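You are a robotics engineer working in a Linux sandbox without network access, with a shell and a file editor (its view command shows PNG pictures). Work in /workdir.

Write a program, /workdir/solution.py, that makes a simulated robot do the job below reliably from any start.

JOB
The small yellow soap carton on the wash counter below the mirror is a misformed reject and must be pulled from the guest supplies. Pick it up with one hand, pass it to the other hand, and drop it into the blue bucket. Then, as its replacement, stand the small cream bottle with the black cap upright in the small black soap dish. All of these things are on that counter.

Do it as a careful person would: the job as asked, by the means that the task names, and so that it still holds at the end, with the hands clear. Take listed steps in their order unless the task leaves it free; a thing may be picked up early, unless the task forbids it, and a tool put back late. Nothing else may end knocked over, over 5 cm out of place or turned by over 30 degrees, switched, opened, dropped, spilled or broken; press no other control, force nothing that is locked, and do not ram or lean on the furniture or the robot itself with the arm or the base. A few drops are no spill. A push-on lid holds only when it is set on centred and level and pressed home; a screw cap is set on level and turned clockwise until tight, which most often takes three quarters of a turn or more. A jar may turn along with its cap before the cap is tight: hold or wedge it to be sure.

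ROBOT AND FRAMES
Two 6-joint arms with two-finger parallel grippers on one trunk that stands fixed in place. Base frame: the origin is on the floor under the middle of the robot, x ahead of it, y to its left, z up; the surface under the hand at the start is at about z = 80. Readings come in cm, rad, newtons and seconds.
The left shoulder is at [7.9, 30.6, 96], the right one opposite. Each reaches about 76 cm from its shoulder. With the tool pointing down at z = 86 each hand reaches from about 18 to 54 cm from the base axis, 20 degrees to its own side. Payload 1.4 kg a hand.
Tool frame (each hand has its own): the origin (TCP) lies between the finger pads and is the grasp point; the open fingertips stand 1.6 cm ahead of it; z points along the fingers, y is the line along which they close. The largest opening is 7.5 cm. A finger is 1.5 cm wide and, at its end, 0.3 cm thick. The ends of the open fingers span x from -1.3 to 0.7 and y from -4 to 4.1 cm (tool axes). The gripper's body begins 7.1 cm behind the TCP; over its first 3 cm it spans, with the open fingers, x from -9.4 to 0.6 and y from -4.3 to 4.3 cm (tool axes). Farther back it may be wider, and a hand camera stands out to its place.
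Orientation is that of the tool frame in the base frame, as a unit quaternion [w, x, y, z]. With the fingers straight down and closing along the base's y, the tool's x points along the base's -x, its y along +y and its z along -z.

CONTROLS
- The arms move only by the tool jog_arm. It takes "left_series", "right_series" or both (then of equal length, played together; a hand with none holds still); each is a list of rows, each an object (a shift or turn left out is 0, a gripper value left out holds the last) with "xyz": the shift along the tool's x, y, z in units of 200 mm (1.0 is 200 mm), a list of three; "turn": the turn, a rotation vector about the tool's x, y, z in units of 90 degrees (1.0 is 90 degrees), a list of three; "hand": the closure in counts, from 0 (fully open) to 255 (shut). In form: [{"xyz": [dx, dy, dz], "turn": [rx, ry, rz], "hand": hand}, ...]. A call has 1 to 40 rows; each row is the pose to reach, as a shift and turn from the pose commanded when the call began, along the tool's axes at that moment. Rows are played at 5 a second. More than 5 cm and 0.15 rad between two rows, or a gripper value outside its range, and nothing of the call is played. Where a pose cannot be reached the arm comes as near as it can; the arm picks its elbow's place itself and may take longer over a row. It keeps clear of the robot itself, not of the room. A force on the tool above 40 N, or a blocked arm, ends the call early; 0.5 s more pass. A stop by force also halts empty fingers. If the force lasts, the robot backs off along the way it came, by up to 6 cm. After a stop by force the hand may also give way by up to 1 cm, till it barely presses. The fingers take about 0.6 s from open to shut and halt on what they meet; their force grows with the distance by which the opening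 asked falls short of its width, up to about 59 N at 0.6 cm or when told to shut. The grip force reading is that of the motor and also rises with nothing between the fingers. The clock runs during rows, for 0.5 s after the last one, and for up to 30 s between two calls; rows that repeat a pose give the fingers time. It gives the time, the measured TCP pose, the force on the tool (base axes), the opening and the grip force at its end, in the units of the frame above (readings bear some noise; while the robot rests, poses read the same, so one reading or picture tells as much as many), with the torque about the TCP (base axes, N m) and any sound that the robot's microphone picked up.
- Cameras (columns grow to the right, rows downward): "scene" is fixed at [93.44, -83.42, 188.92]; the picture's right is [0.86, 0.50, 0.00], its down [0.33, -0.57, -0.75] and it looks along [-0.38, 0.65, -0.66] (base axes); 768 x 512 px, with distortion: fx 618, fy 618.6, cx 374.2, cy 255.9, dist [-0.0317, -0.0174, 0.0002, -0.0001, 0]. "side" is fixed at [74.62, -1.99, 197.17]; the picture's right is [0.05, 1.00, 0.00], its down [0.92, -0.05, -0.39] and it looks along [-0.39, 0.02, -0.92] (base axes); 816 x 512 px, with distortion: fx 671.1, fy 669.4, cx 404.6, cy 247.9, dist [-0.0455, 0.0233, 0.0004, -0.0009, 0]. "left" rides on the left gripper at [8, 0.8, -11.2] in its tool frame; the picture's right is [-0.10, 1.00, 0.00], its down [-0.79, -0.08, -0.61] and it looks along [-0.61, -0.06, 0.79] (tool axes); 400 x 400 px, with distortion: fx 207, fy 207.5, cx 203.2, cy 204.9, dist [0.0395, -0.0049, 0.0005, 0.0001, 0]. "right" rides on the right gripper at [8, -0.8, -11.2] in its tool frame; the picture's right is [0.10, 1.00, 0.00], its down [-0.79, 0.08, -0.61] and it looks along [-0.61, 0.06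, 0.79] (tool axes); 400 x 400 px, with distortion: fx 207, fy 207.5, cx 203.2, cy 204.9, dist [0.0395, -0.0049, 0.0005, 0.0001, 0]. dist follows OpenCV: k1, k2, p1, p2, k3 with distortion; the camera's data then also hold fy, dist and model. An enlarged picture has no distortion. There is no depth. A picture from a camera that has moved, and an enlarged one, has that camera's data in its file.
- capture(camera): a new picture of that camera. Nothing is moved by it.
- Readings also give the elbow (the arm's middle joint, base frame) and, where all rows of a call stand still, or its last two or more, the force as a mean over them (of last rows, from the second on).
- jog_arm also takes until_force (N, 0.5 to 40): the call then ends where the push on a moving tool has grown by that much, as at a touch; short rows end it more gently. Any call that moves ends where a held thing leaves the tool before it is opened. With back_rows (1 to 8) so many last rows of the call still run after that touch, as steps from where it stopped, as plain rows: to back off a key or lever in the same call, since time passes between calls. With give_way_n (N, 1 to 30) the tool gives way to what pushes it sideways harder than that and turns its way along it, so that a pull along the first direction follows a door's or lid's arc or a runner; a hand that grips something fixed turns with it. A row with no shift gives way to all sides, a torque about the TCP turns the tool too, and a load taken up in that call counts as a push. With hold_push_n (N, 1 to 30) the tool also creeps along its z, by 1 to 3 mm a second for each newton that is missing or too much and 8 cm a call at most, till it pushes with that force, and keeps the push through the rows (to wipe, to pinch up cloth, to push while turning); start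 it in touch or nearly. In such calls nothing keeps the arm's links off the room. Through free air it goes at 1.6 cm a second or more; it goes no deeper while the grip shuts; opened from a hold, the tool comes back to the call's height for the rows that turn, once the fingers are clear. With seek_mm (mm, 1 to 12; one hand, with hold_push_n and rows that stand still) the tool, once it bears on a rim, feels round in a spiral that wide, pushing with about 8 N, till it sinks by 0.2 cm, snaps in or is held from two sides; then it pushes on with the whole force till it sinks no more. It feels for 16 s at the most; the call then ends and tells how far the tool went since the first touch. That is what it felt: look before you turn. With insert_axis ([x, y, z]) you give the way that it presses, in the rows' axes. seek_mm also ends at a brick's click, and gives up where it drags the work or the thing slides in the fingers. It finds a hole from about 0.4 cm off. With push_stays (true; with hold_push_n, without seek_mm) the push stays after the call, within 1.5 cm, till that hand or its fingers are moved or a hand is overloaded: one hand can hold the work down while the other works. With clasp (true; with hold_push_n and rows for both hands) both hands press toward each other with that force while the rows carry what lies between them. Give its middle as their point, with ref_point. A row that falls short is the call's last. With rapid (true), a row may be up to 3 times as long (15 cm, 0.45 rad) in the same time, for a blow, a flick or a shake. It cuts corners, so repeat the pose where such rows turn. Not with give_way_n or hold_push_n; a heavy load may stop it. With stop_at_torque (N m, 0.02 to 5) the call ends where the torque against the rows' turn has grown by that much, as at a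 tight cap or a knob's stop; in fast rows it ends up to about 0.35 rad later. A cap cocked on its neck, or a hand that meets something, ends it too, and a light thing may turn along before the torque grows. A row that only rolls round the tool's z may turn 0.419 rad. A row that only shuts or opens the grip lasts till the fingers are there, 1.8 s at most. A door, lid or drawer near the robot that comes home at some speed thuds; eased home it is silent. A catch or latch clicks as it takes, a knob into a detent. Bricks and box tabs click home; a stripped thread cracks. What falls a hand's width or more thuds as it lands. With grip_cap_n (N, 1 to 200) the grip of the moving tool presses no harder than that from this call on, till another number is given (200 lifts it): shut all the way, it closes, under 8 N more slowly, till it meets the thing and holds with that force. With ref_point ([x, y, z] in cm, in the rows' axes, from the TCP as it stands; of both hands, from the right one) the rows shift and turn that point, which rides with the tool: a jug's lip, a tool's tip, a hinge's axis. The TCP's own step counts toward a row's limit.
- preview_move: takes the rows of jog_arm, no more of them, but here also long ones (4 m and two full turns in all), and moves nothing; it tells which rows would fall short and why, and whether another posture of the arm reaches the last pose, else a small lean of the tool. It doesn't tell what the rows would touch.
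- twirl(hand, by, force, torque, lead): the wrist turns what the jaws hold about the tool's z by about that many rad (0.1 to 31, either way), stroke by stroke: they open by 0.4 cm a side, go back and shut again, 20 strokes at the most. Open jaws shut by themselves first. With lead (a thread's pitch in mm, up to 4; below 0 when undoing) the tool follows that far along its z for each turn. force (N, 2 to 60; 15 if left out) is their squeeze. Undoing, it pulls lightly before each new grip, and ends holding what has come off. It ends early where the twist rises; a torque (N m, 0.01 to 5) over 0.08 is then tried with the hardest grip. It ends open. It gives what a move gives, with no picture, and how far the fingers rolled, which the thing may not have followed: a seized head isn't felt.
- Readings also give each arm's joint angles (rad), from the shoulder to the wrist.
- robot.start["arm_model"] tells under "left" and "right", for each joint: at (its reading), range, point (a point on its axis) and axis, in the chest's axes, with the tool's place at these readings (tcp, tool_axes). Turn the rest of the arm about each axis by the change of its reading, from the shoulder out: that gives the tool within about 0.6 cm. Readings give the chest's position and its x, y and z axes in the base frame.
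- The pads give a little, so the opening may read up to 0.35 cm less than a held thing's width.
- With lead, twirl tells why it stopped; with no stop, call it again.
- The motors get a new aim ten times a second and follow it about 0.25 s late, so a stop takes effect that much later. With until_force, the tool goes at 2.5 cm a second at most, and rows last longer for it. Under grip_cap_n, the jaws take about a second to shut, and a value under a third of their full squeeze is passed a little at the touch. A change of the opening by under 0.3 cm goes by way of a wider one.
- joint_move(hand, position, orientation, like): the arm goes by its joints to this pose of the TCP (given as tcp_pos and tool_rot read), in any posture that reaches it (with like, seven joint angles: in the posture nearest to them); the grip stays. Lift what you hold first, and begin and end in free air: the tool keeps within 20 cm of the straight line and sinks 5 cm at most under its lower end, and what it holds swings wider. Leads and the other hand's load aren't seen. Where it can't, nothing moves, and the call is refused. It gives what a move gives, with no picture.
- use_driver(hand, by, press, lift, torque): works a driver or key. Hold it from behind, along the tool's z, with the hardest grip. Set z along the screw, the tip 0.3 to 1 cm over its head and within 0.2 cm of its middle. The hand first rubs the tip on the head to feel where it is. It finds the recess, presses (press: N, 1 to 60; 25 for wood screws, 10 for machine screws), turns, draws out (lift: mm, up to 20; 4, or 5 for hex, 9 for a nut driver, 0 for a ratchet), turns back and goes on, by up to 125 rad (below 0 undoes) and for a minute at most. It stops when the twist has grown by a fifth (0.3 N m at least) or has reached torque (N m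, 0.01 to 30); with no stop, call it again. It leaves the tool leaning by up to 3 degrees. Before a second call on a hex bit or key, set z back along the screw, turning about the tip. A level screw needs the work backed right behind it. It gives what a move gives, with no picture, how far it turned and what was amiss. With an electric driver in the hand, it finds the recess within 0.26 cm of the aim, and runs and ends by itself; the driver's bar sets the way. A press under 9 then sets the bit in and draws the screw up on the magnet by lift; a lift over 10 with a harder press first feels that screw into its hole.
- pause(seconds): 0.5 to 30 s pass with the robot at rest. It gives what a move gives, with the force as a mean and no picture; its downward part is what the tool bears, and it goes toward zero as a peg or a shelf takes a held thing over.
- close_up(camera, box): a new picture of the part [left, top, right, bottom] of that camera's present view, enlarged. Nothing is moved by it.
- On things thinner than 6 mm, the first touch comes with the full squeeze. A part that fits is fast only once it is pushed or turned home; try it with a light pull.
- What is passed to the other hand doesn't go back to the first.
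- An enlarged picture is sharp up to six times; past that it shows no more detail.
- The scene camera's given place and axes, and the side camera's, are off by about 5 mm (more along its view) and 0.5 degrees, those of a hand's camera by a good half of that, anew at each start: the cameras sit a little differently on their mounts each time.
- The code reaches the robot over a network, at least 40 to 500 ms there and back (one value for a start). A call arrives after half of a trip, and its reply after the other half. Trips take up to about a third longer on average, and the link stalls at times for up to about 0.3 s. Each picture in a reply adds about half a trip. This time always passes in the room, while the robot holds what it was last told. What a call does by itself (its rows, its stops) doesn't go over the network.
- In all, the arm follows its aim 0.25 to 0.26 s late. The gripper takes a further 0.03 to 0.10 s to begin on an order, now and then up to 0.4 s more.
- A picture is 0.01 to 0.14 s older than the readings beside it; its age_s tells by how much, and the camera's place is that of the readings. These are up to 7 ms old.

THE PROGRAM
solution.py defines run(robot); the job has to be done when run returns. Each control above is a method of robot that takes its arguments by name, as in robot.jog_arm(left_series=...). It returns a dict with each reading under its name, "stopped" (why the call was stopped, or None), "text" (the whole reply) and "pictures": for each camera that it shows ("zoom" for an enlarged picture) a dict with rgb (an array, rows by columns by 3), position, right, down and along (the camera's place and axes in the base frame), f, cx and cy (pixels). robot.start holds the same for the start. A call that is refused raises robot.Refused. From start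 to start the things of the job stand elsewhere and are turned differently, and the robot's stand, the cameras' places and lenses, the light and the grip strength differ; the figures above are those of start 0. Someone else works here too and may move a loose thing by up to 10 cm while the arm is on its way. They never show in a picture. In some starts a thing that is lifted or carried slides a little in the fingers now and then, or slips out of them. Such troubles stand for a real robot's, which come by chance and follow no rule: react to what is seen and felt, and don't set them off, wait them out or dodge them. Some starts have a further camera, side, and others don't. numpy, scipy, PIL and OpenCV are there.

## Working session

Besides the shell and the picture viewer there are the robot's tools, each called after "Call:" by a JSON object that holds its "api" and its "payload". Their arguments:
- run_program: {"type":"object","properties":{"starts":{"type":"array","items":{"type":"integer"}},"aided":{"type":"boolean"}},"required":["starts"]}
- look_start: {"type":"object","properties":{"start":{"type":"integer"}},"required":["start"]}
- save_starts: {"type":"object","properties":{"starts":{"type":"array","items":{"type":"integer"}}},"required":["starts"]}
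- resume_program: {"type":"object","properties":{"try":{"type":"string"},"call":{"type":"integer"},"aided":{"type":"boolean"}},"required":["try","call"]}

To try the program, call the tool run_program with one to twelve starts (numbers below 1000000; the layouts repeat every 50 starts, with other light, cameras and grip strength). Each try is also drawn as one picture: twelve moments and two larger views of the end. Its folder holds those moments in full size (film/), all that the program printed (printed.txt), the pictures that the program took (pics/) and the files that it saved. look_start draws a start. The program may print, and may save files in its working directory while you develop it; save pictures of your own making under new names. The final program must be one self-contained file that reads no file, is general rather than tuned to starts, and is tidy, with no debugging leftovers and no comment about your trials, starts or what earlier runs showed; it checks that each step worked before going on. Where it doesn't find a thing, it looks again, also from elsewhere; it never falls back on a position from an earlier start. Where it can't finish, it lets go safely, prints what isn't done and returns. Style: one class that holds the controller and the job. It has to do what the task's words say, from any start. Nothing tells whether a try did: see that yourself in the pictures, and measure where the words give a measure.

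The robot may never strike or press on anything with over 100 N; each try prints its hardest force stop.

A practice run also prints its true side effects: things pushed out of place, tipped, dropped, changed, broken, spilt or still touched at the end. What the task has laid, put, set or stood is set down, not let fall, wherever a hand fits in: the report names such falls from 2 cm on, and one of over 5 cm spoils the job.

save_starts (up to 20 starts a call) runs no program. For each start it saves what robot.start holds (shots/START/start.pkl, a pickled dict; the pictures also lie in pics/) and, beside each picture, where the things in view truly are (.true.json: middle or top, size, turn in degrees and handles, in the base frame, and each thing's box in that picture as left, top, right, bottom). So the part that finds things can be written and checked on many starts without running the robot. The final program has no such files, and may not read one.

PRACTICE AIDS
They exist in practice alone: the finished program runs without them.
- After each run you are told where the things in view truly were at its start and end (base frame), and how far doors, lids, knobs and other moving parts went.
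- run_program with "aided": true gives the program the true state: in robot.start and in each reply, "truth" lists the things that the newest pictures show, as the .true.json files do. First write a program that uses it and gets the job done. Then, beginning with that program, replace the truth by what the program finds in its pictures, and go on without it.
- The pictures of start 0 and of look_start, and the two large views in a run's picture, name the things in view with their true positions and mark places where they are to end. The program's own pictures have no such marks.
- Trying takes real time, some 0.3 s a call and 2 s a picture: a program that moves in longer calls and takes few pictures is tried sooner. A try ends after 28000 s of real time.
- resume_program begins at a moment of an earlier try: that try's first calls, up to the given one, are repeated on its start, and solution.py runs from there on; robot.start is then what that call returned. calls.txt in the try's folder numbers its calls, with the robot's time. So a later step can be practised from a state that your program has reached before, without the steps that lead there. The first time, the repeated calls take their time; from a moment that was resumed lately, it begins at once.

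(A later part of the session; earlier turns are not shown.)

```bash
cd /workdir && sed -n 450,880p core.py
```

```text
    def align(self, sides, offset):
        """Note that the arms' readings put things off by so much from where the fixed cameras put them."""
        for side in sides:
            self.astray[side] = self.astray[side] + offset
            self.pose[side] = shifted(self.pose[side], -offset)

    def shoulder(self, side):
        return SHOULDER[side] - self.astray[side]

    def joints(self, side, pose):
        return inverse(self.shoulder(side), pose)

    def arm(self, side, q, hand):
        return arm_balls(self.shoulder(side), q, hand)

    # ---- seeing ----

    def lens(self, camera, picture):
        position = np.array(picture["position"])
        if camera in HANDS:
            position = position - self.astray[camera] + self.pose[camera][1] @ self.mount[camera]
        return {"camera": camera, "position": position, "f": picture["f"],
                "centre": np.array([picture["cx"], picture["cy"]]),
                "axes": np.array([picture["right"], picture["down"], picture["along"]]).T}

    def picture(self, camera):
        """An undistorted picture: a hand camera's whole view, or the work area from a fixed camera."""
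        height, width = self.cameras[camera]["rgb"].shape[:2]
        box = [0, 0, width, height]
        if camera in self.fixed:
            corners = np.array(grid(WORK_AREA[:, 0], WORK_AREA[:, 1], (COUNTER, COUNTER + 15.0))).T
            at = project(self.lens(camera, self.cameras[camera]), corners)
            box = np.clip(np.r_[at.min(0)[:2], at.max(0)[:2]], 0, [width, height] * 2).astype(int).tolist()
        return self.robot.close_up(camera=camera, box=box)["pictures"]["zoom"]

    def view(self, camera, picture, sought, discord=0.0):
        """A picture prepared for matching, with the depth of whatever may hide the thing sought.

        The other arm is taken to lie off its readings by the discord.
        """
        view = self.lens(camera, picture)
        colour = colours(picture["rgb"])
        tone, enough = counter_tone(view, colour)
        if camera not in self.tone or enough and tone[WARM] > self.tone[camera][WARM] - 0.08:
            self.tone[camera] = tone
        planes = cues(colour - self.tone[camera])
        if camera in HANDS:
            planes[YELLOW] = cv2.morphologyEx(planes[YELLOW], cv2.MORPH_CLOSE, np.ones((15, 5)))
        balls = []
        for side in HANDS:
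            hand = self.hand(side, self.gap[side], [sought])
            if side == camera:
                balls.append(np.c_[self.pose[side][0] + hand[:, :3] @ self.pose[side][1].T, hand[:, 3] + 0.1])
            else:
                middles, radii = self.arm(side, self.joints(side, self.pose[side]), hand)
                balls.append(np.c_[middles + discord, radii + (0.3 if camera in HANDS else 1.0)])
        if camera in HANDS and sought != "bottle" and "bottle" in self.things:
            balls.append(thing_balls("bottle", self.things["bottle"]))
        balls = np.concatenate(balls)
        at = project(view, balls[:, :3])
        depth = np.full(colour.shape[:2], 1000.0, np.float32)
        for i in np.argsort(-at[:, 2]):
            if at[i, 2] > balls[i, 3] + 0.5:
                radius = round(view["f"] * balls[i, 3] / at[i, 2])
                cv2.circle(depth, at[i, :2].round().astype(int).tolist(), radius, at[i, 2], -1)
        if sought != "bucket" and "bucket" in self.things and camera in self.fixed:
            middle = self.things["bucket"][0]
            hidden = silhouette(view, middle + drum(9.5, 15.0, -13.3, 13.3), depth.shape)
            depth[hidden] = np.minimum(depth[hidden], project(view, middle + 6.0 * UP)[2])
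        if sought != "dish" and self.over_dish(sought):
            planes[GROUND][silhouette(view, self.things["dish"][0] + drum(6.5, 6.5, -0.8, 0.8), depth.shape)] = 1.0
        view["planes"] = np.dstack(planes + [depth]).astype(np.float32)
        return view

    def fit(self, view, name, pose, spread, prior, axes=np.eye(3), pivot=None, rounds=12):
        """Refine a pose by shifts along the axes and turns about them; returns its match and the pose.

        Turns about the first two axes swing the thing round the pivot, as a leaning hand's camera would show it,
        so the pose is returned twice: as it is seen, and without that swing.
        """
        pivot = pose[0] if pivot is None else pivot

        def poses(x):
            swing = exp(x[:, 3:] * [1, 1, 0] @ axes.T)
            spin = exp(x[:, 3:] * [0, 0, 1] @ axes.T)
            return pivot + rotate(swing, pose[0] + x[:, :3] @ axes.T - pivot), swing @ spin @ pose[1]

        mean, cov = np.zeros(6), np.diag(np.square(spread))
        for i in range(rounds):
            x = self.rng.multivariate_normal(mean, cov, 20 * rounds)
            band = BAND[name] * max(0.82 ** i, 0.25)
            merit = 60.0 * match(view, name, poses(x), band) - 0.5 * np.square(x / np.array(prior)).sum(1)
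            best = x[np.argsort(-merit)[:3 * rounds]]
            cov = 0.2 * cov + 0.9 * (best - mean).T @ (best - mean) / len(best)
            mean = best.mean(0)
        P, R = poses(np.array([mean, mean * [1, 1, 1, 0, 0, 1]]))
        return match(view, name, (P[:1], R[:1]), 0.7 * BAND[name])[0], (P[0], R[0]), (P[1], R[1])

    def refine(self, view, name, pose):
        """Fit a thing that rests on the counter near a pose."""
        band, spin = BAND[name], 0.15 * (name == "carton" or pose[1][2, 2] < 0.7)
        if view["camera"] not in HANDS:
            return self.fit(view, name, pose, [1.5 * band, 1.5 * band, 0, 0, 0, spin], [9.0] * 6, rounds=6)
        p, R = self.pose[view["camera"]]
        spread, prior = [band, band, 0.4, 0.025, 0.04, spin], [3.0, 3.0, 0.5, 0.025, 0.06, 1.0]
        return self.fit(view, name, pose, spread, prior, turn("z", bearing(R[:, 1])), p)

    def detect(self, view, name, reach):
        """Matches of a thing on the counter, as fit gives them, best first.

        A thing whose place is known is sought within reach of it, and any other all over the counter.
        """
        area = np.array([[self.edge - 1.0, WORK_AREA[0, 1]], [self.edge + 34.0, WORK_AREA[1, 1]]])
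        found, ups, last = [], [UPRIGHT], self.things.get(name)
        if name in self.lost:
            ups += FALLEN.get(name, [])
        elif last:
            found = [self.refine(view, name, last)]
            ups = [vertical(last)] * bool(found[0][0] < PLAIN[name])
            area = np.clip(last[0][:2] + np.array([[-reach], [reach]]), *area)
        for pose in [pose for up in ups for pose in scan(view, name, area, up)]:
            score, seen, level = self.refine(view, name, pose)
            doubt = 0.03 + 0.005 * max(apart(last, level)[0] - 12.0, 0.0) if last else 0.0
            found.append((score * grounded(view, name, seen[0][None])[0] - doubt, seen, level))
        return sorted(found, key=lambda result: -result[0])

    def survey(self, names=("bucket", "dish", "bottle", "carton"), hands=()):
        """Bring the places of the things on the counter up to date; returns the names of those seen."""
        pictures = {camera: self.picture(camera) for camera in [*self.fixed, *hands]}
        away = [name for name, _ in self.held.values()] + ["carton"] * self.discarded
        seen = set()
        for name in [name for name in names if name not in away]:
            support, pose = consensus([self.detect(self.view(camera, picture, name), name, 13.0)
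                                       for camera, picture in pictures.items()])
            if support < SURE[name]:
                continue
            if name in self.things and name not in self.lost:
                if apart(pose, self.things[name])[0] < 3.0:
                    pose = self.things[name]
                elif support < SURE[name] + 0.12:
                    continue
            self.things[name] = pose
            self.lost.discard(name)
            seen.add(name)
        return seen

    def find(self, name):
        """Whether a thing is on the counter, looking also from elsewhere if need be."""
        if name not in self.lost and name in self.survey():
            return True
        self.lost.add(name)
        if "left" not in self.held and self.ready:
            self.park("left")
        for position, heading, pitch in [PARK["right"]] + LOOKOUTS:
            pose = np.array(position), tool_frame(heading, pitch)
            if self.room("right", self.joints("right", pose)) > 3.0:
                self.travel("right", pose)
                if self.survey([name], ["right"]):
                    return True
        return False

    def require(self, name):
        if not self.find(name):
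            raise LookupError(f"the {name} is nowhere to be seen")

    def miss(self, side, name):
        """Give up a step because a hand does not see a thing; the next try will prefer another view."""
        self.lost.add(name)
        self.poor_views.append(self.pose[side][1])
        raise RuntimeError(f"the {side} hand does not see the {name} where it was")

    def sight(self, side, name, reach=5.5):
        """A thing on the counter as a hand's camera sees it; moving to that pose cancels the arm's own errors."""
        old = self.things[name]
        self.lost.discard(name)
        score, seen, level = self.detect(self.view(side, self.picture(side), name), name, reach)[0]
        if score < SURE[name]:
            self.miss(side, name)
        if name == "carton":
            seen, level = nearest_twin(seen, old), nearest_twin(level, old)
        self.things[name] = level
        return seen

    def track(self, side, picture, name, pose, scale=1.0):
        """The match and the pose of a thing in a hand's picture, close to a pose at which it was seen before."""
        other = OTHER[side]
        view = self.view(side, picture, name, pose[0] - self.carried(other)[0] if other in self.held else 0.0)
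        spread = scale * np.repeat([0.4, 0.025], 3)
        return self.fit(dict(view, near=True), name, pose, spread, 1.3 * spread)[:2]

    def offered(self, side, picture):
        """The carton in the other hand as this hand's camera sees it: sought across the view first, then in depth."""
        def best(pose, shifts, scale):
            found = [self.track(side, picture, "carton", shifted(pose, shift), scale) for shift in shifts]
            return max(found, key=lambda result: result[0])

        read, lens = self.carried(OTHER[side]), self.lens(side, picture)
        across, down = grid((0.0, -2.0, 2.0, -4.0, 4.0), (0.0, -2.0, 2.0))
        _, seen = best(read, np.c_[across, down] @ lens["axes"].T[:2], 2.0)
        ray = (seen[0] - lens["position"]) / np.linalg.norm(seen[0] - lens["position"])
        _, seen = best((seen[0], read[1]), np.arange(-3.0, 4.6, 1.5)[:, None] * ray, 1.5)
        score, seen = best(seen, np.zeros((2, 3)), 1.0)
        if score < SURE["carton"]:
            raise RuntimeError(f"the {side} hand does not see the carton")
        return seen

    def inspect(self, side):
        """Measure how a thing lies in the hand: as it was gripped, unless it has clearly slid or swung.

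        A bottle that points at the camera can't be measured.
        """
        name, grip = self.held[side]
        if name == "bottle" and abs(grip[1][:, 2] @ CAMERA_RAY) > 0.65:
            return
        view = self.view(side, self.picture(side), name)
        tool, best, found = self.pose[side], SURE[name] - 0.08, grip
        axes = tool[1] @ turn("y", np.arctan2(grip[1][0, 2], grip[1][2, 2]))
        across, lean = (1.0, 0.03) if name == "carton" else (0.0, 0.06)
        for slide, swing, enough in ((0.25, 0.04, PLAIN[name] + 0.1), (1.2, 0.04, SURE[name]), (1.0, 0.25, 0.0)):
            spread = np.array([max(across * slide, 0.2), 0.15, slide, lean, swing, 0.03])
            score, seen, _ = self.fit(view, name, compose(tool, grip), spread, 1.25 * spread, axes, tool[0])
            if score > best + 0.08:
                best, found = score, compose(invert(tool), seen)
            if best > enough:
                break
        if name == "bottle" and apart(grip, found)[1] < 0.3:   # the picture is no judge of a small lean
            found = found[0], grip[1]
        self.held[side] = name, found

    def calibrate(self, side, earlier):
        """Find where a hand's camera sits from its open fingers, which stay dark while the background changes."""
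        picture = self.picture(side)
        self.view(side, picture, "fingers")
        tone = self.tone[side]
        view = self.view(side, dict(picture, rgb=np.maximum(picture["rgb"], earlier["rgb"])), "fingers")
        self.tone[side] = tone
        p, R = self.pose[side]
        score, seen, _ = self.fit(view, "fingers", (p, R), [0.4, 0.4, 0.4, 0, 0, 0], [1.0] * 6, R)
        if score > SURE["fingers"]:
            self.mount[side] = (p - seen[0]) @ R

    # ---- planning ----

    def hand(self, side, gap, skip=()):
        """Balls that fill a hand and what it holds."""
        if side in self.held and self.held[side][0] not in skip:
            return np.r_[hand_balls(gap), thing_balls(*self.held[side])]
        return hand_balls(gap)

    def room(self, side, q, gap=None, skip=()):
        """How much room an arm has at joint angles q, in cm; nearness to a joint's limit counts as want of room."""
        room = np.atleast_1d(slack(q))
        near = room > -3.0
        hand = self.hand(side, self.gap[side] if gap is None else gap, skip)
        middles, radii = self.arm(side, np.atleast_2d(q)[near], hand)
        gaps = [outside(np.abs(middles - TRUNK[0]) - TRUNK[1]), (WALLS - middles[..., :2]).min(-1)]
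        gaps += [distance(middles, name, pose) for name, pose in self.things.items() if name not in skip]
        height = middles[..., 2] - radii - COUNTER + 1.8 * (radii < 0.6) * ("counter" in skip)
        least = np.minimum(np.min(gaps, 0) - radii, np.minimum(2.0 * height + 1.0, height + 2.0)).min(-1)
        other = OTHER[side]
        if other not in skip:
            rival = self.arm(other, self.joints(other, self.pose[other]), self.hand(other, self.gap[other]))
            least = np.minimum(least, between((middles, radii), rival) - DISCORD)
        room[near] = np.minimum(room[near], least)
        return room.reshape(q.shape[:-1])

    def search(self, merit, low, high, count=3000):
        """The point of a box at which a merit is highest, and that merit."""
        low, high = np.array(low, float), np.array(high, float)
        x = self.rng.uniform(low, high, (count, len(low)))
        for i in range(6):
            top = x[np.argsort(-merit(x))[:25]]
            noise = self.rng.normal(size=(300, len(low))) * (high - low) * 0.08 * 0.7 ** i
            x = np.r_[top, np.clip(top.repeat(12, 0) + noise, low, high)]
        value = merit(x)
        return x[value.argmax()], value.max()

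    def carton_grips(self):
        """Grips on the carton, near one end so that the other stays free, and how well each is liked.

        Fingers that shut on it askew turn it square; across its length they have little room for that.
        """
        p, R = self.things["carton"]
        up = vertical((p, R))
        level, skews = [k for k in range(3) if k != up], (-0.7, -0.55, -0.4, -0.2, 0.0, 0.2, 0.4, 0.55, 0.7)
        ahead, sign, skew, pitch = grid(level, (-1.0, 1.0), skews, np.radians(np.arange(10, 56, 5)))
        u = R.T[ahead] * sign[:, None]
        wide = CARTON[3 - up - ahead] > 5.0
        heading = bearing(u) + np.where(wide, np.clip(0.5 * skew, -0.2, 0.2), skew)
        to_end = np.maximum(0.5 * CARTON[ahead] - 2.0, 0.0) * np.where(np.abs(skew) > ASKEW, 0.5, 1.0)
        behind = 0.25 * np.cos(pitch) + 0.9 * np.sin(pitch)
        height = np.maximum(1.6 * np.cos(pitch) + 0.6 * np.sin(pitch) + 0.2, CARTON[up] - 0.8) - CARTON[up] / 2
        places = p - to_end[:, None] * u - behind[:, None] * turn("z", heading)[..., 0] + height[:, None] * UP
        return (places, tool_frame(heading, pitch)), -0.8 * wide - 1.5 * np.abs(pitch - 0.6) - 7.0 * np.abs(skew)

    def bottle_grips(self):
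        """Grips on the bottle's body, and how well each is liked; best for one that lies is to let it be stood up."""
        p, R = self.things["bottle"]
        if standing("bottle", (p, R)):
            heading, pitch = grid(np.radians(np.arange(-110, 111, 5)), np.radians(np.arange(25, 66, 2.5)))
            tools = p - 0.5 * UP - 0.2 * turn("z", heading)[..., 0], tool_frame(heading, pitch)
            return tools, -2.0 * np.abs(pitch - 0.75)
        pitches = np.radians(np.arange(-48, 49, 4))
        pitch, roll, skew, lean = grid(pitches, (0.0, np.pi), (-0.3, 0.0, 0.3), (-0.2, 0.0, 0.2))
        Q = turn("z", bearing(-R[:, 2]) + skew) @ turn("x", lean) @ tool_frame(0.0, pitch, roll)
        height = 1.6 * np.cos(pitch) + 0.6 * np.abs(np.sin(pitch)) + 2.2 * np.abs(lean) - 1.3
        handy = np.exp(-np.square((pitch - np.where(roll, 0.56, 0.77)) / 0.12))
        liking = 2.5 * handy - 6.0 * np.abs(skew) - 12.0 * np.abs(lean)
        return (p + 0.3 * R[:, 2] + np.maximum(height, 0.0)[:, None] * UP, Q), liking

    def opening(self, name):
        """How wide a hand opens for a thing: fully, but for a bottle that lies."""
        return 5.4 if name == "bottle" and name in self.things and not standing(name, self.things[name]) else OPEN

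    def grip_room(self, side, name, tool, way, skip=()):
        """The least room that a hand has on its way to a grip; its fingers may touch what the thing rests on."""
        if self.over_dish(name):
            skip = (*skip, "dish")
        joints = [self.joints(side, shifted(tool, k * way)) for k in (0.0, 0.5, 1.0)]
        return np.min([self.room(side, q, self.opening(name), (name, "counter", *skip)) for q in joints], 0)

    def over_dish(self, name):
        return {name, "dish"} <= set(self.things) and sideways(self.things[name], self.things["dish"]) < 6.5

    def best_grip(self, side, name, skip=()):
        """The tool pose by which to take a thing from the counter, the way off it, and the room that it has."""
        tools, liking = self.carton_grips() if name == "carton" else self.bottle_grips()
        ways = way_off(tools, standing(name, self.things[name])) * np.ones((len(liking), 1))
        room = self.grip_room(side, name, tools, ways, skip)
        for R in self.poor_views:
            liking = liking - np.exp(-np.square(log(R.T @ tools[1]) / 0.2).sum(-1))
        i = (np.minimum(room, 3.7) + 3.0 * np.minimum(room, 1.0) + 0.1 * np.minimum(room, 6.0) + liking).argmax()
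        return (tools[0][i], tools[1][i]), ways[i], room[i]

    def picker(self, name):
        """The hand that is meant to pick a thing up; once passed, the carton does not go back to the right."""
        return "left" if name == "carton" and self.passed else "right"

    def choose(self, name):
        """Which hand is to pick up which thing, so as to get at the one named.

        A bottle that stands in the way is moved first, and the left hand fetches what the right cannot get at.
        """
        side = self.picker(name)
        room = self.best_grip(side, name, HANDS)[2]
        if room < 1.0:
            better = max(room + 0.5, 0.0)
            if self.best_grip(side, name, (*HANDS, "bottle"))[2] > better:
                return self.choose("bottle")
            if room < 0.0 < self.best_grip("left", name, HANDS)[2]:
                return "left", name
        return side, name

    def free_spot(self, side):
        """A pose in which to leave a held thing on the counter; a bottle stands, or else lies ready to be stood up."""
        name, grip = self.held[side]
        here = compose(self.pose[side], grip)[0]
        faces = np.r_[turn("x", np.arange(4) * np.pi / 2), turn("y", [np.pi / 2, -np.pi / 2])]
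        half = CARTON / 2 if name == "carton" else np.array(DRUMS[name])
        needed = []   # the balls of the arm that has yet to pick up the carton
        if name == "bottle" and "carton" in self.things:
            picker = self.picker("carton")
            tool, way, _ = self.best_grip(picker, "carton", (*HANDS, "bottle"))
            needed = [self.arm(picker, self.joints(picker, shifted(tool, k * way)), hand_balls(OPEN)) for k in (0, 1)]

        def poses(x):
            R = turn("z", x[:, 2]) @ faces[x[:, 3].astype(int)]
            return np.c_[x[:, :2], COUNTER + np.abs(R[:, 2]) @ half], R

        def merit(x):
            P, R = rest = poses(x)
            tool, stands = compose(rest, invert(grip)), standing(name, rest)
            above = slack(self.joints(side, shifted(tool, 3.0 * UP)))
            room = np.minimum(self.grip_room(side, name, tool, way_off(tool, stands)), above)
            if name == "bottle":
                again = slack(self.joints("right", (P + 6.5 * UP, tool_frame(bearing(-R[..., 2]), 0.77))))
                liking = np.where(stands, 5.0, 0.3 * np.minimum(again, 4.0) + 9.0 * R[:, 2, 2])
            else:
                liking = COUNTER - P[:, 2]
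            space = np.min([distance(P, other, pose) for other, pose in self.things.items()], 0)
            value = np.minimum(room, 3.5) + 6.0 * np.minimum(room, 0.8)
            value += 0.3 * np.minimum(space, 15.0) + 2.0 * np.minimum(space, 5.0)
            for balls in needed:
                value += 0.5 * np.minimum(between((P[:, None], half[2:]), balls), 6.0)
            return value + liking - 0.05 * np.linalg.norm(P - here, axis=1)

        x, _ = self.search(merit, [self.edge + 8.0, -42.0, -np.pi, 0.0], [self.edge + 21.0, -2.0, np.pi, 5.99], 8000)
        P, R = poses(x[None])
        return P[0], R[0]

    def takes(self, giver):
        """Grips in the carton's frame by which the other hand can take it across its thickness, and their merits."""
        flip, angle, x, y = grid((-0.5, 0.5), np.arange(24) / 12, np.linspace(-2.1, 2.1, 7), np.linspace(-1.2, 1.2, 5))
        P = np.c_[x, y, 0 * x]
        R = turn("z", np.pi * angle) @ turn("y", np.pi / 2) @ turn("z", np.pi * flip)
        p, Q = invert(self.held[giver][1])
        giving = np.r_[hand_balls(self.gap[giver]), hand_balls(OPEN)]
        taking = np.r_[hand_balls(TAKING_GAP), hand_balls(CARTON[2])]
        room = between((P[:, None] + taking[:, :3] @ back(R), taking[:, 3] - 0.06 * np.minimum(taking[:, 2], 0.0)),
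                       (p + giving[:, :3] @ Q.T, giving[:, 3] - 0.06 * np.minimum(giving[:, 2], 0.0)))
        pad = np.array([[a, 0.0, z] for z, rear in ((1.5, -0.6), (0.3, -1.2), (-0.9, -1.6)) for a in (0.4, rear)])
        cover = ramp((CARTON / 2 - np.abs(P[:, None] + pad @ back(R)))[..., :2].min(-1), -0.3, 0.3).mean(-1)
        merit = 3.0 * np.minimum(room, 1.0) + 3.0 * cover
        keep = [i + merit[i:i + 35].argmax() for i in range(0, len(merit), 35)]
        keep = [i for i in keep if room[i] > min(0.5, room.max() - 0.1)]
        return (P[keep], R[keep]), merit[keep] - merit.max()

    def meeting(self, giver):
        """Where the hands meet: the giver's pose, and the taker's grip in the carton's frame."""
        taker, grip = OTHER[giver], self.held[giver][1]
        takes, quality = self.takes(giver)

        def poses(x):
            R = tool_frame(x[:, 3], x[:, 4], x[:, 5])
            give = x[:, :3] - R @ grip[0], R
            k = x[:, 6].astype(int)
            return give, compose(compose(give, grip), (takes[0][k], takes[1][k])), k

        def merit(x):
            give, take, k = poses(x)
            arms = [(giver, give), (taker, take), (giver, shifted(give, -6.0 * give[1][..., 2])),
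                    (taker, shifted(take, -TAKING_WAY * take[1][..., 2] - 1.5 * UP))]
            joints = [self.joints(side, pose) for side, pose in arms]
            room = np.min([slack(q) for q in joints], 0) - 2.5
            good = np.argsort(-room)[:400]
            room -= 20.0
            rooms = [self.room(side, q[good], skip=HANDS) for (side, _), q in zip(arms, joints)]
            limbs = [self.arm(side, q[good], hand_balls(0.0)[-12:]) for (side, _), q in zip(arms[:2], joints)]
            room[good] = np.min(rooms + [between(*limbs), room[good] + 20.0], 0)
            value = np.minimum(room, 4.5) + quality[k] - np.abs(x[:, :3] - MEETING) @ [0.2, 0.14, 0.2]
            for name in ("bottle", "dish"):
```

```bash
cd /workdir && sed -n 880,1318p core.py
```

```text
            for name in ("bottle", "dish"):
                if name in self.things:
                    value -= 0.25 * np.maximum(10.0 - np.linalg.norm(x[:, :2] - self.things[name][0][:2], axis=1), 0.0)
            return value

        low, high = [47.0, -24.0, 86.0, -0.3, 0.3, -2.0, 0.0], [60.0, 8.0, 124.0, 2.2, 2.0, 2.0, len(quality) - 0.01]
        x, value = self.search(merit, low, high, 40000)
        give, _, k = poses(x[None])
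        if value < -6.0:
            raise RuntimeError("the hands cannot meet")
        return (give[0][0], give[1][0]), (takes[0][k[0]], takes[1][k[0]])

    def over_bucket(self, side):
        """A pose in which a hand holds its thing low over the middle of the bucket."""
        def poses(x):
            R = tool_frame(x[:, 3], x[:, 4], x[:, 5])
            return self.things["bucket"][0] + x[:, :3] - R @ self.held[side][1][0], R

        def merit(x):
            tool = poses(x)
            value = np.minimum(self.room(side, self.joints(side, tool), OPEN), 5.5)
            return value - 0.3 * np.hypot(x[:, 0], x[:, 1]) - 0.1 * x[:, 2] - 3.0 * np.abs(tool[1][:, 2, 1])

        x, _ = self.search(merit, [-4.0, -4.0, 15.0, -1.2, 0.3, -0.5], [4.0, 4.0, 28.0, 0.6, 1.4, 0.5], 1000)
        P, R = poses(x[None])
        return P[0], R[0]

    # ---- moving ----

    def jog(self, side, rows, **options):
        """One call of the arm; checks that it ran to its end and that nothing held was lost."""
        try:
            reply = self.robot.jog_arm(**{side + "_series": rows}, **options)
        except self.robot.Refused as refusal:
            raise RuntimeError(f"the {side} arm refused to move: {refusal}") from refusal
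        self.read(reply)
        if reply["stopped"]:
            self.drag[side] = np.zeros(6)
            self.read(self.robot.pause(seconds=1.5))
        for hand, (name, _) in list(self.held.items()):
            if self.gap[hand] < self.width[hand] - 0.45:
                self.way_out[hand] = self.pose[hand][0] + way_off(self.pose[hand], name == "bottle")
                self.lose(hand)
                raise RuntimeError(f"the {name} slipped out of the {hand} hand")
        if reply["stopped"]:
            raise RuntimeError(f"the {side} arm was stopped: {reply['stopped']}")

    def lose(self, side):
        """Note that a thing has left a hand; unless the other hand holds it, it is somewhere below."""
        name, grip = self.held.pop(side)
        if OTHER[side] not in self.held:
            self.things[name] = np.r_[compose(self.pose[side], grip)[0][:2], rests(name, UPRIGHT)[0]], np.eye(3)
            self.lost.add(name)

    def carried(self, side):
        """The pose of the thing in a hand."""
        return compose(self.pose[side], self.held[side][1])

    def follow(self, side, path, pace):
        """Run an arm along a path of joint angles, at most so many cm a row, leading each joint by its friction."""
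        for count in range(6, 300):
            Q = path(eased(count))
            (P, R), _ = forward(self.shoulder(side), Q)
            steps = np.linalg.norm(np.diff(P, axis=0), axis=1), 27.0 * np.linalg.norm(log(back(R[:-1]) @ R[1:]), axis=1)
            if np.max(steps) < pace:
                break
        else:
            raise RuntimeError(f"the {side} arm has no smooth way")
        lead = [self.drag[side]]
        for step in np.diff(Q, axis=0):
            lead.append(np.clip(lead[-1] + 4.0 * step, -PLAY, PLAY))
        self.drag[side] = lead[-1]
        Q = Q + lead
        (P, R), _ = forward(self.shoulder(side), np.r_[Q, Q[-1:]])
        for i in range(0, len(P) - 1, 40):
            shifts = (P[i + 1:i + 41] - P[i]) @ R[i] / 20.0
            turns = log(R[i].T @ R[i + 1:i + 41]) / (np.pi / 2)
            self.jog(side, [{"xyz": s.tolist(), "turn": t.tolist()} for s, t in zip(shifts, turns)])

    def move(self, side, target):
        """Move slowly in a straight line."""
        def path(t):
            Q = self.joints(side, line(self.pose[side], target, t))
            Q[:, 2] = np.maximum(Q[:, 2], min(Q[0, 2], FOREARM_BEND + 0.15))
            return Q

        self.follow(side, path, 0.9)

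    def settle(self, side, target):
        """Move in a straight line, then make up for what the joints' friction has left."""
        for _ in range(3):
            way, angle = apart(self.pose[side], target)
            if way < 0.25 and angle < 0.03:
                break
            self.move(side, target)

    def travel(self, side, target, upright=False):
        """Go to a pose on a curve that keeps clear of everything; upright keeps a held thing so, and low."""
        p, R = self.pose[side]
        if max(apart((p, R), target) * np.array([1.0, 20.0])) < 1.5:
            return
        start, end = self.joints(side, (p, R)), self.joints(side, target)
        margin, skip = (4.0, ["dish"]) if upright else (6.0, [])

        def curve(t, bend):
            bulge = np.c_[3 * t * (1 - t) ** 2, 3 * t * t * (1 - t)] @ bend
            if upright:
                return self.joints(side, shifted(line((p, R), target, t), bulge[..., :3] * [12, 12, 0]))
            return start + t[:, None] * (end - start) + bulge

        t = np.linspace(0.0, 1.0, 24)
        mean, spread = np.zeros((2, 6)), np.full((2, 6), 0.6)
        least = min(self.room(side, np.array([start, end]), skip=skip).min() - 0.7, 2.0)
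        for i in range(24):
            bends = mean + spread * self.rng.normal(size=(80, 2, 6))
            bends[0] = mean
            Q = curve(t, bends)
            room = self.room(side, Q, skip=skip)
            cost = np.linalg.norm(np.diff(Q, axis=1), axis=-1).sum(-1)
            cost += np.square(np.maximum(margin - room, 0.0)).mean(-1)
            cost += 3.0 * np.maximum(least + 0.5 - room.min(-1), 0.0)
            order = np.argsort(cost)
            if i >= 7 and room[order[0]].min() > least:
                break
            mean, spread = bends[order[:10]].mean(0), 1.25 * bends[order[:10]].std(0)
        else:
            raise RuntimeError(f"the {side} arm has no free way")
        self.follow(side, lambda t: curve(t, bends[order[0]]), 1.4 if upright else 2.1 if side in self.held else 3.0)
        short = apart(self.pose[side], target)[0]
        if short > 3.5:
            raise RuntimeError(f"the {side} arm was held up on its way")
        if short > 0.6:
            self.move(side, target)

    def close_in(self, side, name, seen, grip, way, stages):
        """Bring a hand along a way to a grip in a thing's frame, looking at each stage; returns the thing's pose."""
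        self.way_out[side] = compose(seen, grip)[0] + way
        for stage in stages:
            for _ in range(3):
                self.settle(side, shifted(compose(seen, grip), stage * way))
                old, (score, seen) = seen, self.track(side, self.picture(side), name, seen)
                if score < SURE[name] - 0.03 or apart(old, seen)[0] > 2.0:
                    self.miss(side, name)
                shift, angle = apart(self.pose[side], shifted(compose(seen, grip), stage * way))
                if shift < 0.45 and angle < 0.08:
                    break
        if shift > 0.8:
            raise RuntimeError(f"the {side} hand did not get to its place")
        return seen

    def withdraw(self, side):
        """Back off from close work, drawing in toward the shoulder where the arm would else be overstretched."""
        if side in self.way_out:
            p, R = self.way_out.pop(side), self.pose[side][1]
            P = p + np.arange(8.0)[:, None] * turn("z", bearing(self.shoulder(side) - p))[:, 0]
            self.move(side, (P[np.minimum(slack(self.joints(side, (P, R[None].repeat(8, 0)))), 0.5).argmax()], R))

    def park(self, side):
        position, heading, pitch = PARK[side]
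        self.withdraw(side)
        self.travel(side, (np.array(position), tool_frame(heading, pitch)))

    def open(self, side, gap=OPEN):
        self.held.pop(side, None)
        if abs(self.gap[side] - gap) > 0.2:
            self.jog(side, [{"hand": round(255 * (1.0 - gap / OPEN))}] * 2)

    def grasp(self, side, name, pose, width):
        """Shut a hand on a thing seen at a pose and check that it holds it; returns whether squarely by that width."""
        p, R = compose(invert(self.pose[side]), pose)
        skew = 0.0
        if not standing(name, pose):   # the fingers turn it square to themselves
            across = R @ (R[1] * (CARTON == width if name == "carton" else [1, 1, 0]))
            axis = np.cross(across / np.linalg.norm(across), [0.0, 1.0, 0.0])
            skew = np.arcsin(min(np.linalg.norm(axis), 1.0))
            R = exp(axis / np.sinc(skew / np.pi)) @ R
        self.jog(side, [{"hand": 255}] * 4, grip_cap_n=GRIP_FORCE)
        if not width - 0.6 < self.gap[side] < width + max(0.4, 3.5 * skew):
            raise RuntimeError(f"the {side} hand shut to {self.gap[side]:.1f} cm on the {name}")
        self.held[side] = name, (p * [1, 0, 1], R)
        self.width[side] = self.gap[side]
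        self.things.pop(name, None)
        self.lost.discard(name)
        return skew < ASKEW and self.gap[side] < width + 0.3

    def release(self, side, tool, rest):
        """Lower a hand to a pose at which what it holds rests on something, let go and back off."""
        name = self.held[side][0]
        self.move(side, shifted(tool, -0.5 * UP))
        self.things[name] = rest
        self.way_out[side] = self.pose[side][0] + way_off(tool, standing(name, rest))
        self.open(side)
        self.withdraw(side)

    # ---- the job ----

    def prepare(self):
        earlier = {side: self.picture(side) for side in HANDS}
        self.park("right")
        self.calibrate("right", earlier["right"])
        self.edge = np.mean([counter_edge(self.view(camera, self.picture(camera), "bucket")) for camera in self.fixed])
        self.require("bucket")
        self.park("left")
        self.calibrate("left", earlier["left"])
        self.ready = True

    def stand_off(self, side, pose):
        """A pose drawn back along the fingers till it has room for the arm's readings to be off."""
        steps = np.arange(0.0, 10.0, 1.5)
        P = pose[0] - steps[:, None] * pose[1][:, 2]
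        room = self.room(side, self.joints(side, (P, pose[1][None].repeat(len(P), 0))))
        i = (np.minimum(room, 4.5) - 0.1 * steps).argmax()
        return (P[i], pose[1]), room[i]

    def hover(self, wanted):
        """Bring a hand before a thing, or before what is in its way; returns both, the thing's pose, grip and way."""
        for looks in range(5):
            side, name = self.choose(wanted)
            planned = self.things[name]
            self.park(OTHER[side])
            self.open(side, self.opening(name))
            tool, way, room = self.best_grip(side, name)
            place, room_there = (shifted(tool, way), room) if looks else self.stand_off(side, shifted(tool, way))
            if room_there < 0.0:
                self.lost.add(name)
                raise RuntimeError(f"the {side} hand cannot get at the {name}")
            self.travel(side, place)
            self.survey([other for other in self.things if other != name])
            seen = self.sight(side, name)
            offset = self.things[name][0] - planned[0]
            if sideways(self.things[name], planned) > 4.5:   # then it is the thing that has moved
                offset = offset * UP
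            self.align(HANDS if side == "right" else [side], offset)
            self.things[name] = shifted(self.things[name], -offset)
            grip = compose(invert(planned), tool)
            tool = compose(self.things[name], grip)
            shift, angle = apart(self.pose[side], shifted(tool, way))
            if shift < 2.5 and angle < 0.2 and self.grip_room(side, name, tool, way) > np.clip(room - 0.5, 0.0, 1.5):
                return side, name, shifted(seen, -offset), grip, way
        self.lost.add(name)
        raise RuntimeError(f"the {side} hand is not sure where the {name} is")

    def pick(self, wanted):
        """Pick a thing up from the counter, or first what is in its way."""
        side, name, seen, grip, way = self.hover(wanted)
        if self.discarded and side == "right" and self.in_dish():
            return
        rest = self.things[name]
        lying = name == "bottle" and not standing(name, rest)
        seen = self.close_in(side, name, seen, grip, way, (1.0,) if lying else (0.45, 0.0))
        if lying:
            self.settle(side, compose(seen, grip))
        self.lost.add(name)   # until it is held: fingers that miss may push it
        if name == "carton":
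            square = self.grasp(side, name, seen, CARTON[np.abs(grip[1][:, 1]).argmax()])
        else:
            square = self.grasp(side, name, (seen[0], rest[1]), 2 * DRUMS[name][0])
        self.way_out[side] = self.pose[side][0] + (4.0 if standing(name, rest) else 6.0) * UP
        self.withdraw(side)
        gripped = self.held[side][1]
        self.inspect(side)
        slide, swing = apart(gripped, self.held[side][1])
        if name == "carton" and not square and swing < 0.4:
            self.set_down(side)
        elif slide > 1.2 or swing > 0.4:
            lowest = [thing_balls(name, pose)[:, 2].min() for pose in (seen, self.carried(side))]
            self.release(side, shifted(self.pose[side], (lowest[0] - lowest[1]) * UP), rest)
            raise RuntimeError(f"the {name} slid in the fingers")

    def set_down(self, side):
        """Leave a held thing on a free spot of the counter."""
        name, grip = self.held[side]
        rest = self.free_spot(side)
        upright = standing(name, rest) and standing(name, compose(self.pose[side], grip))
        self.travel(side, shifted(compose(rest, invert(grip)), 3.0 * UP), upright)
        self.inspect(side)
        self.release(side, compose(rest, invert(self.held[side][1])), rest)

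    def hand_over(self):
        """Pass the carton from the right hand to the left."""
        self.park("left")
        give, take = self.meeting("right")
        self.travel("right", give)
        self.inspect("right")
        self.open("left", TAKING_GAP)
        tool = compose(self.carried("right"), take)
        way = -TAKING_WAY * tool[1][:, 2]
        self.travel("left", shifted(tool, way))
        seen = self.offered("left", self.picture("left"))
        offset = seen[0] - self.carried("right")[0]
        self.align(["left"], offset)
        seen = self.close_in("left", "carton", shifted(seen, -offset), take, way, (1.0, 0.4, 0.0))
        self.grasp("left", "carton", seen, CARTON[2])
        del self.way_out["left"]
        self.way_out["right"] = self.pose["right"][0] - 6.0 * self.pose["right"][1][:, 2]
        self.passed = True
        self.open("right")

    def drop(self):
        """Let the carton fall into the bucket from the left hand."""
        self.park("right")
        self.inspect("left")
        self.require("bucket")
        for _ in range(3):
            self.travel("left", self.over_bucket("left"))
            self.survey(["bucket"])
            if sideways(self.carried("left"), self.things["bucket"]) < 6.5:
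                break
        else:
            raise RuntimeError("the left hand did not get over the bucket")
        self.jog("left", [{}])
        self.heard = ""
        self.lose("left")
        self.open("left")
        self.park("left")
        if "thud" not in self.heard or "carton" in self.survey():
            raise RuntimeError("the carton may have missed the bucket")
        del self.things["carton"]
        self.discarded = True

    def carry_to_dish(self):
        """Carry the bottle low until the dish is in full view; returns the dish as seen, and the bottle's seat."""
        seat = (DISH_FLOOR - DRUMS["dish"][2] + DRUMS["bottle"][2]) * UP
        spins = turn("z", np.arange(72) * np.pi / 36)
        height = np.clip((self.carried("right")[0] - self.things["dish"][0] - seat)[2], 3.5, 5.0) * UP
        for _ in range(6):
            planned = self.things["dish"]
            P, R = tools = compose((planned[0] + seat, spins), invert(self.held["right"][1]))
            away = way_off(tools, True)
            offset = (self.carried("right")[0] - planned[0]) * [1, 1, 0]
            far = np.linalg.norm(offset) > 12.0   # then stop short of the rim, in case the bottle slides on the way
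            stop = P + height + (9.0 * offset / np.linalg.norm(offset) if far else away * [0.5, 0.5, 0.0])
            joints = [self.joints("right", (places, R)) for places in (stop, P + height, P, P + away)]
            room = np.min([self.room("right", q, OPEN, ("dish", "bottle", "counter")) for q in joints], 0)
            i = (np.minimum(room, 5.0) - np.linalg.norm(log(self.pose["right"][1].T @ R), axis=1)).argmax()
            if room[i] < 0.3:
                self.set_down("right")
                raise RuntimeError("the right hand cannot get at the dish with this grip")
            self.travel("right", (stop[i], R[i]), upright=True)
            self.inspect("right")
            if far:
                self.survey(["dish"])
                continue
            seen = self.sight("right", "dish", 10.0)
            if apart(planned, seen)[0] < 3.5:
                return seen, (seat, spins[i])
        raise RuntimeError("the dish is not where it was")

    def stand_bottle(self):
        """Set the held bottle down in the dish, and check that it stands there."""
        dish, seated = self.carry_to_dish()

        def tool():
            return compose((compose(dish, seated)[0], seated[1]), invert(self.held["right"][1]))

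        dish = self.close_in("right", "dish", dish, compose(invert(dish), tool()), 3.0 * UP, (0.45,))
        self.inspect("right")
        self.release("right", tool(), compose(self.things["dish"], seated))
        if not self.in_dish():
            raise RuntimeError("the bottle does not stand in the dish")

    def in_dish(self):
        """Whether the right hand's camera shows the bottle standing in the dish; that ends the job."""
        if self.over_dish("bottle"):
            bottle, dish = self.sight("right", "bottle"), self.sight("right", "dish")
            beyond, beside, _ = np.abs((bottle[0] - dish[0]) @ turn("z", bearing(self.pose["right"][1][:, 2])))
            self.placed = standing("bottle", bottle) and beyond < 4.2 and beside < 2.2
        return self.placed

    def step(self):
        """Do the next part of the job."""
        if not self.ready:
            self.prepare()
        elif self.held:
            side, (name, grip) = next(iter(self.held.items()))
            capped = max(grip[1][[0, 2], 2]) < -0.3   # the bottle's cap is up when the hand leans as it should
            if name == "carton" and side == "right":
                self.hand_over()
            elif name == "carton" and self.passed:
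                self.drop()
            elif side == "right" and self.discarded and capped and ("dish" not in self.lost or self.survey(["dish"])):
                self.stand_bottle()
            else:
                self.set_down(side)
        elif self.discarded:
            if "dish" in self.lost or "dish" not in self.things:
                self.require("dish")
            self.require("bottle")
            self.pick("bottle")
        elif self.find("carton"):
            self.pick("carton")
        elif self.passed and distance(self.things["carton"][0] + 25.0 * UP, "bucket", self.things["bucket"]) < 0.0:
            del self.things["carton"]
            self.discarded = True
        else:
            raise LookupError("the carton is nowhere to be seen")

    def recover(self):
        """Free the hands from close work."""
        for side in list(self.way_out):
            if side not in self.held:
                self.open(side, TAKING_GAP if self.held and side == "left" else OPEN)
            self.withdraw(side)

    def finish(self):
        """Leave nothing in the hands, take them clear, and tell what is not done."""
        for side in ("right", "left", "right", "left"):
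            try:
                self.recover()
                if side in self.held:
                    self.set_down(side)
                self.park(side)
            except RuntimeError as trouble:
                print("While clearing up:", trouble)
        for done, what in ((self.passed, "pass the carton to the other hand"),
                           (self.discarded, "drop the carton into the bucket"),
                           (self.placed, "stand the bottle in the soap dish")):
            if not done:
                print("Not done:", what)

    def run(self):
        setbacks = 0
        for _ in range(30):
            try:
                self.recover()
                self.step()
            except RuntimeError as trouble:
                print("Setback:", trouble)
                setbacks += 1
            except LookupError as trouble:
                print("Giving up:", trouble)
                break
            if self.placed or setbacks > 11:
                break
        self.finish()


def run(robot):
    Job(robot).run()
```

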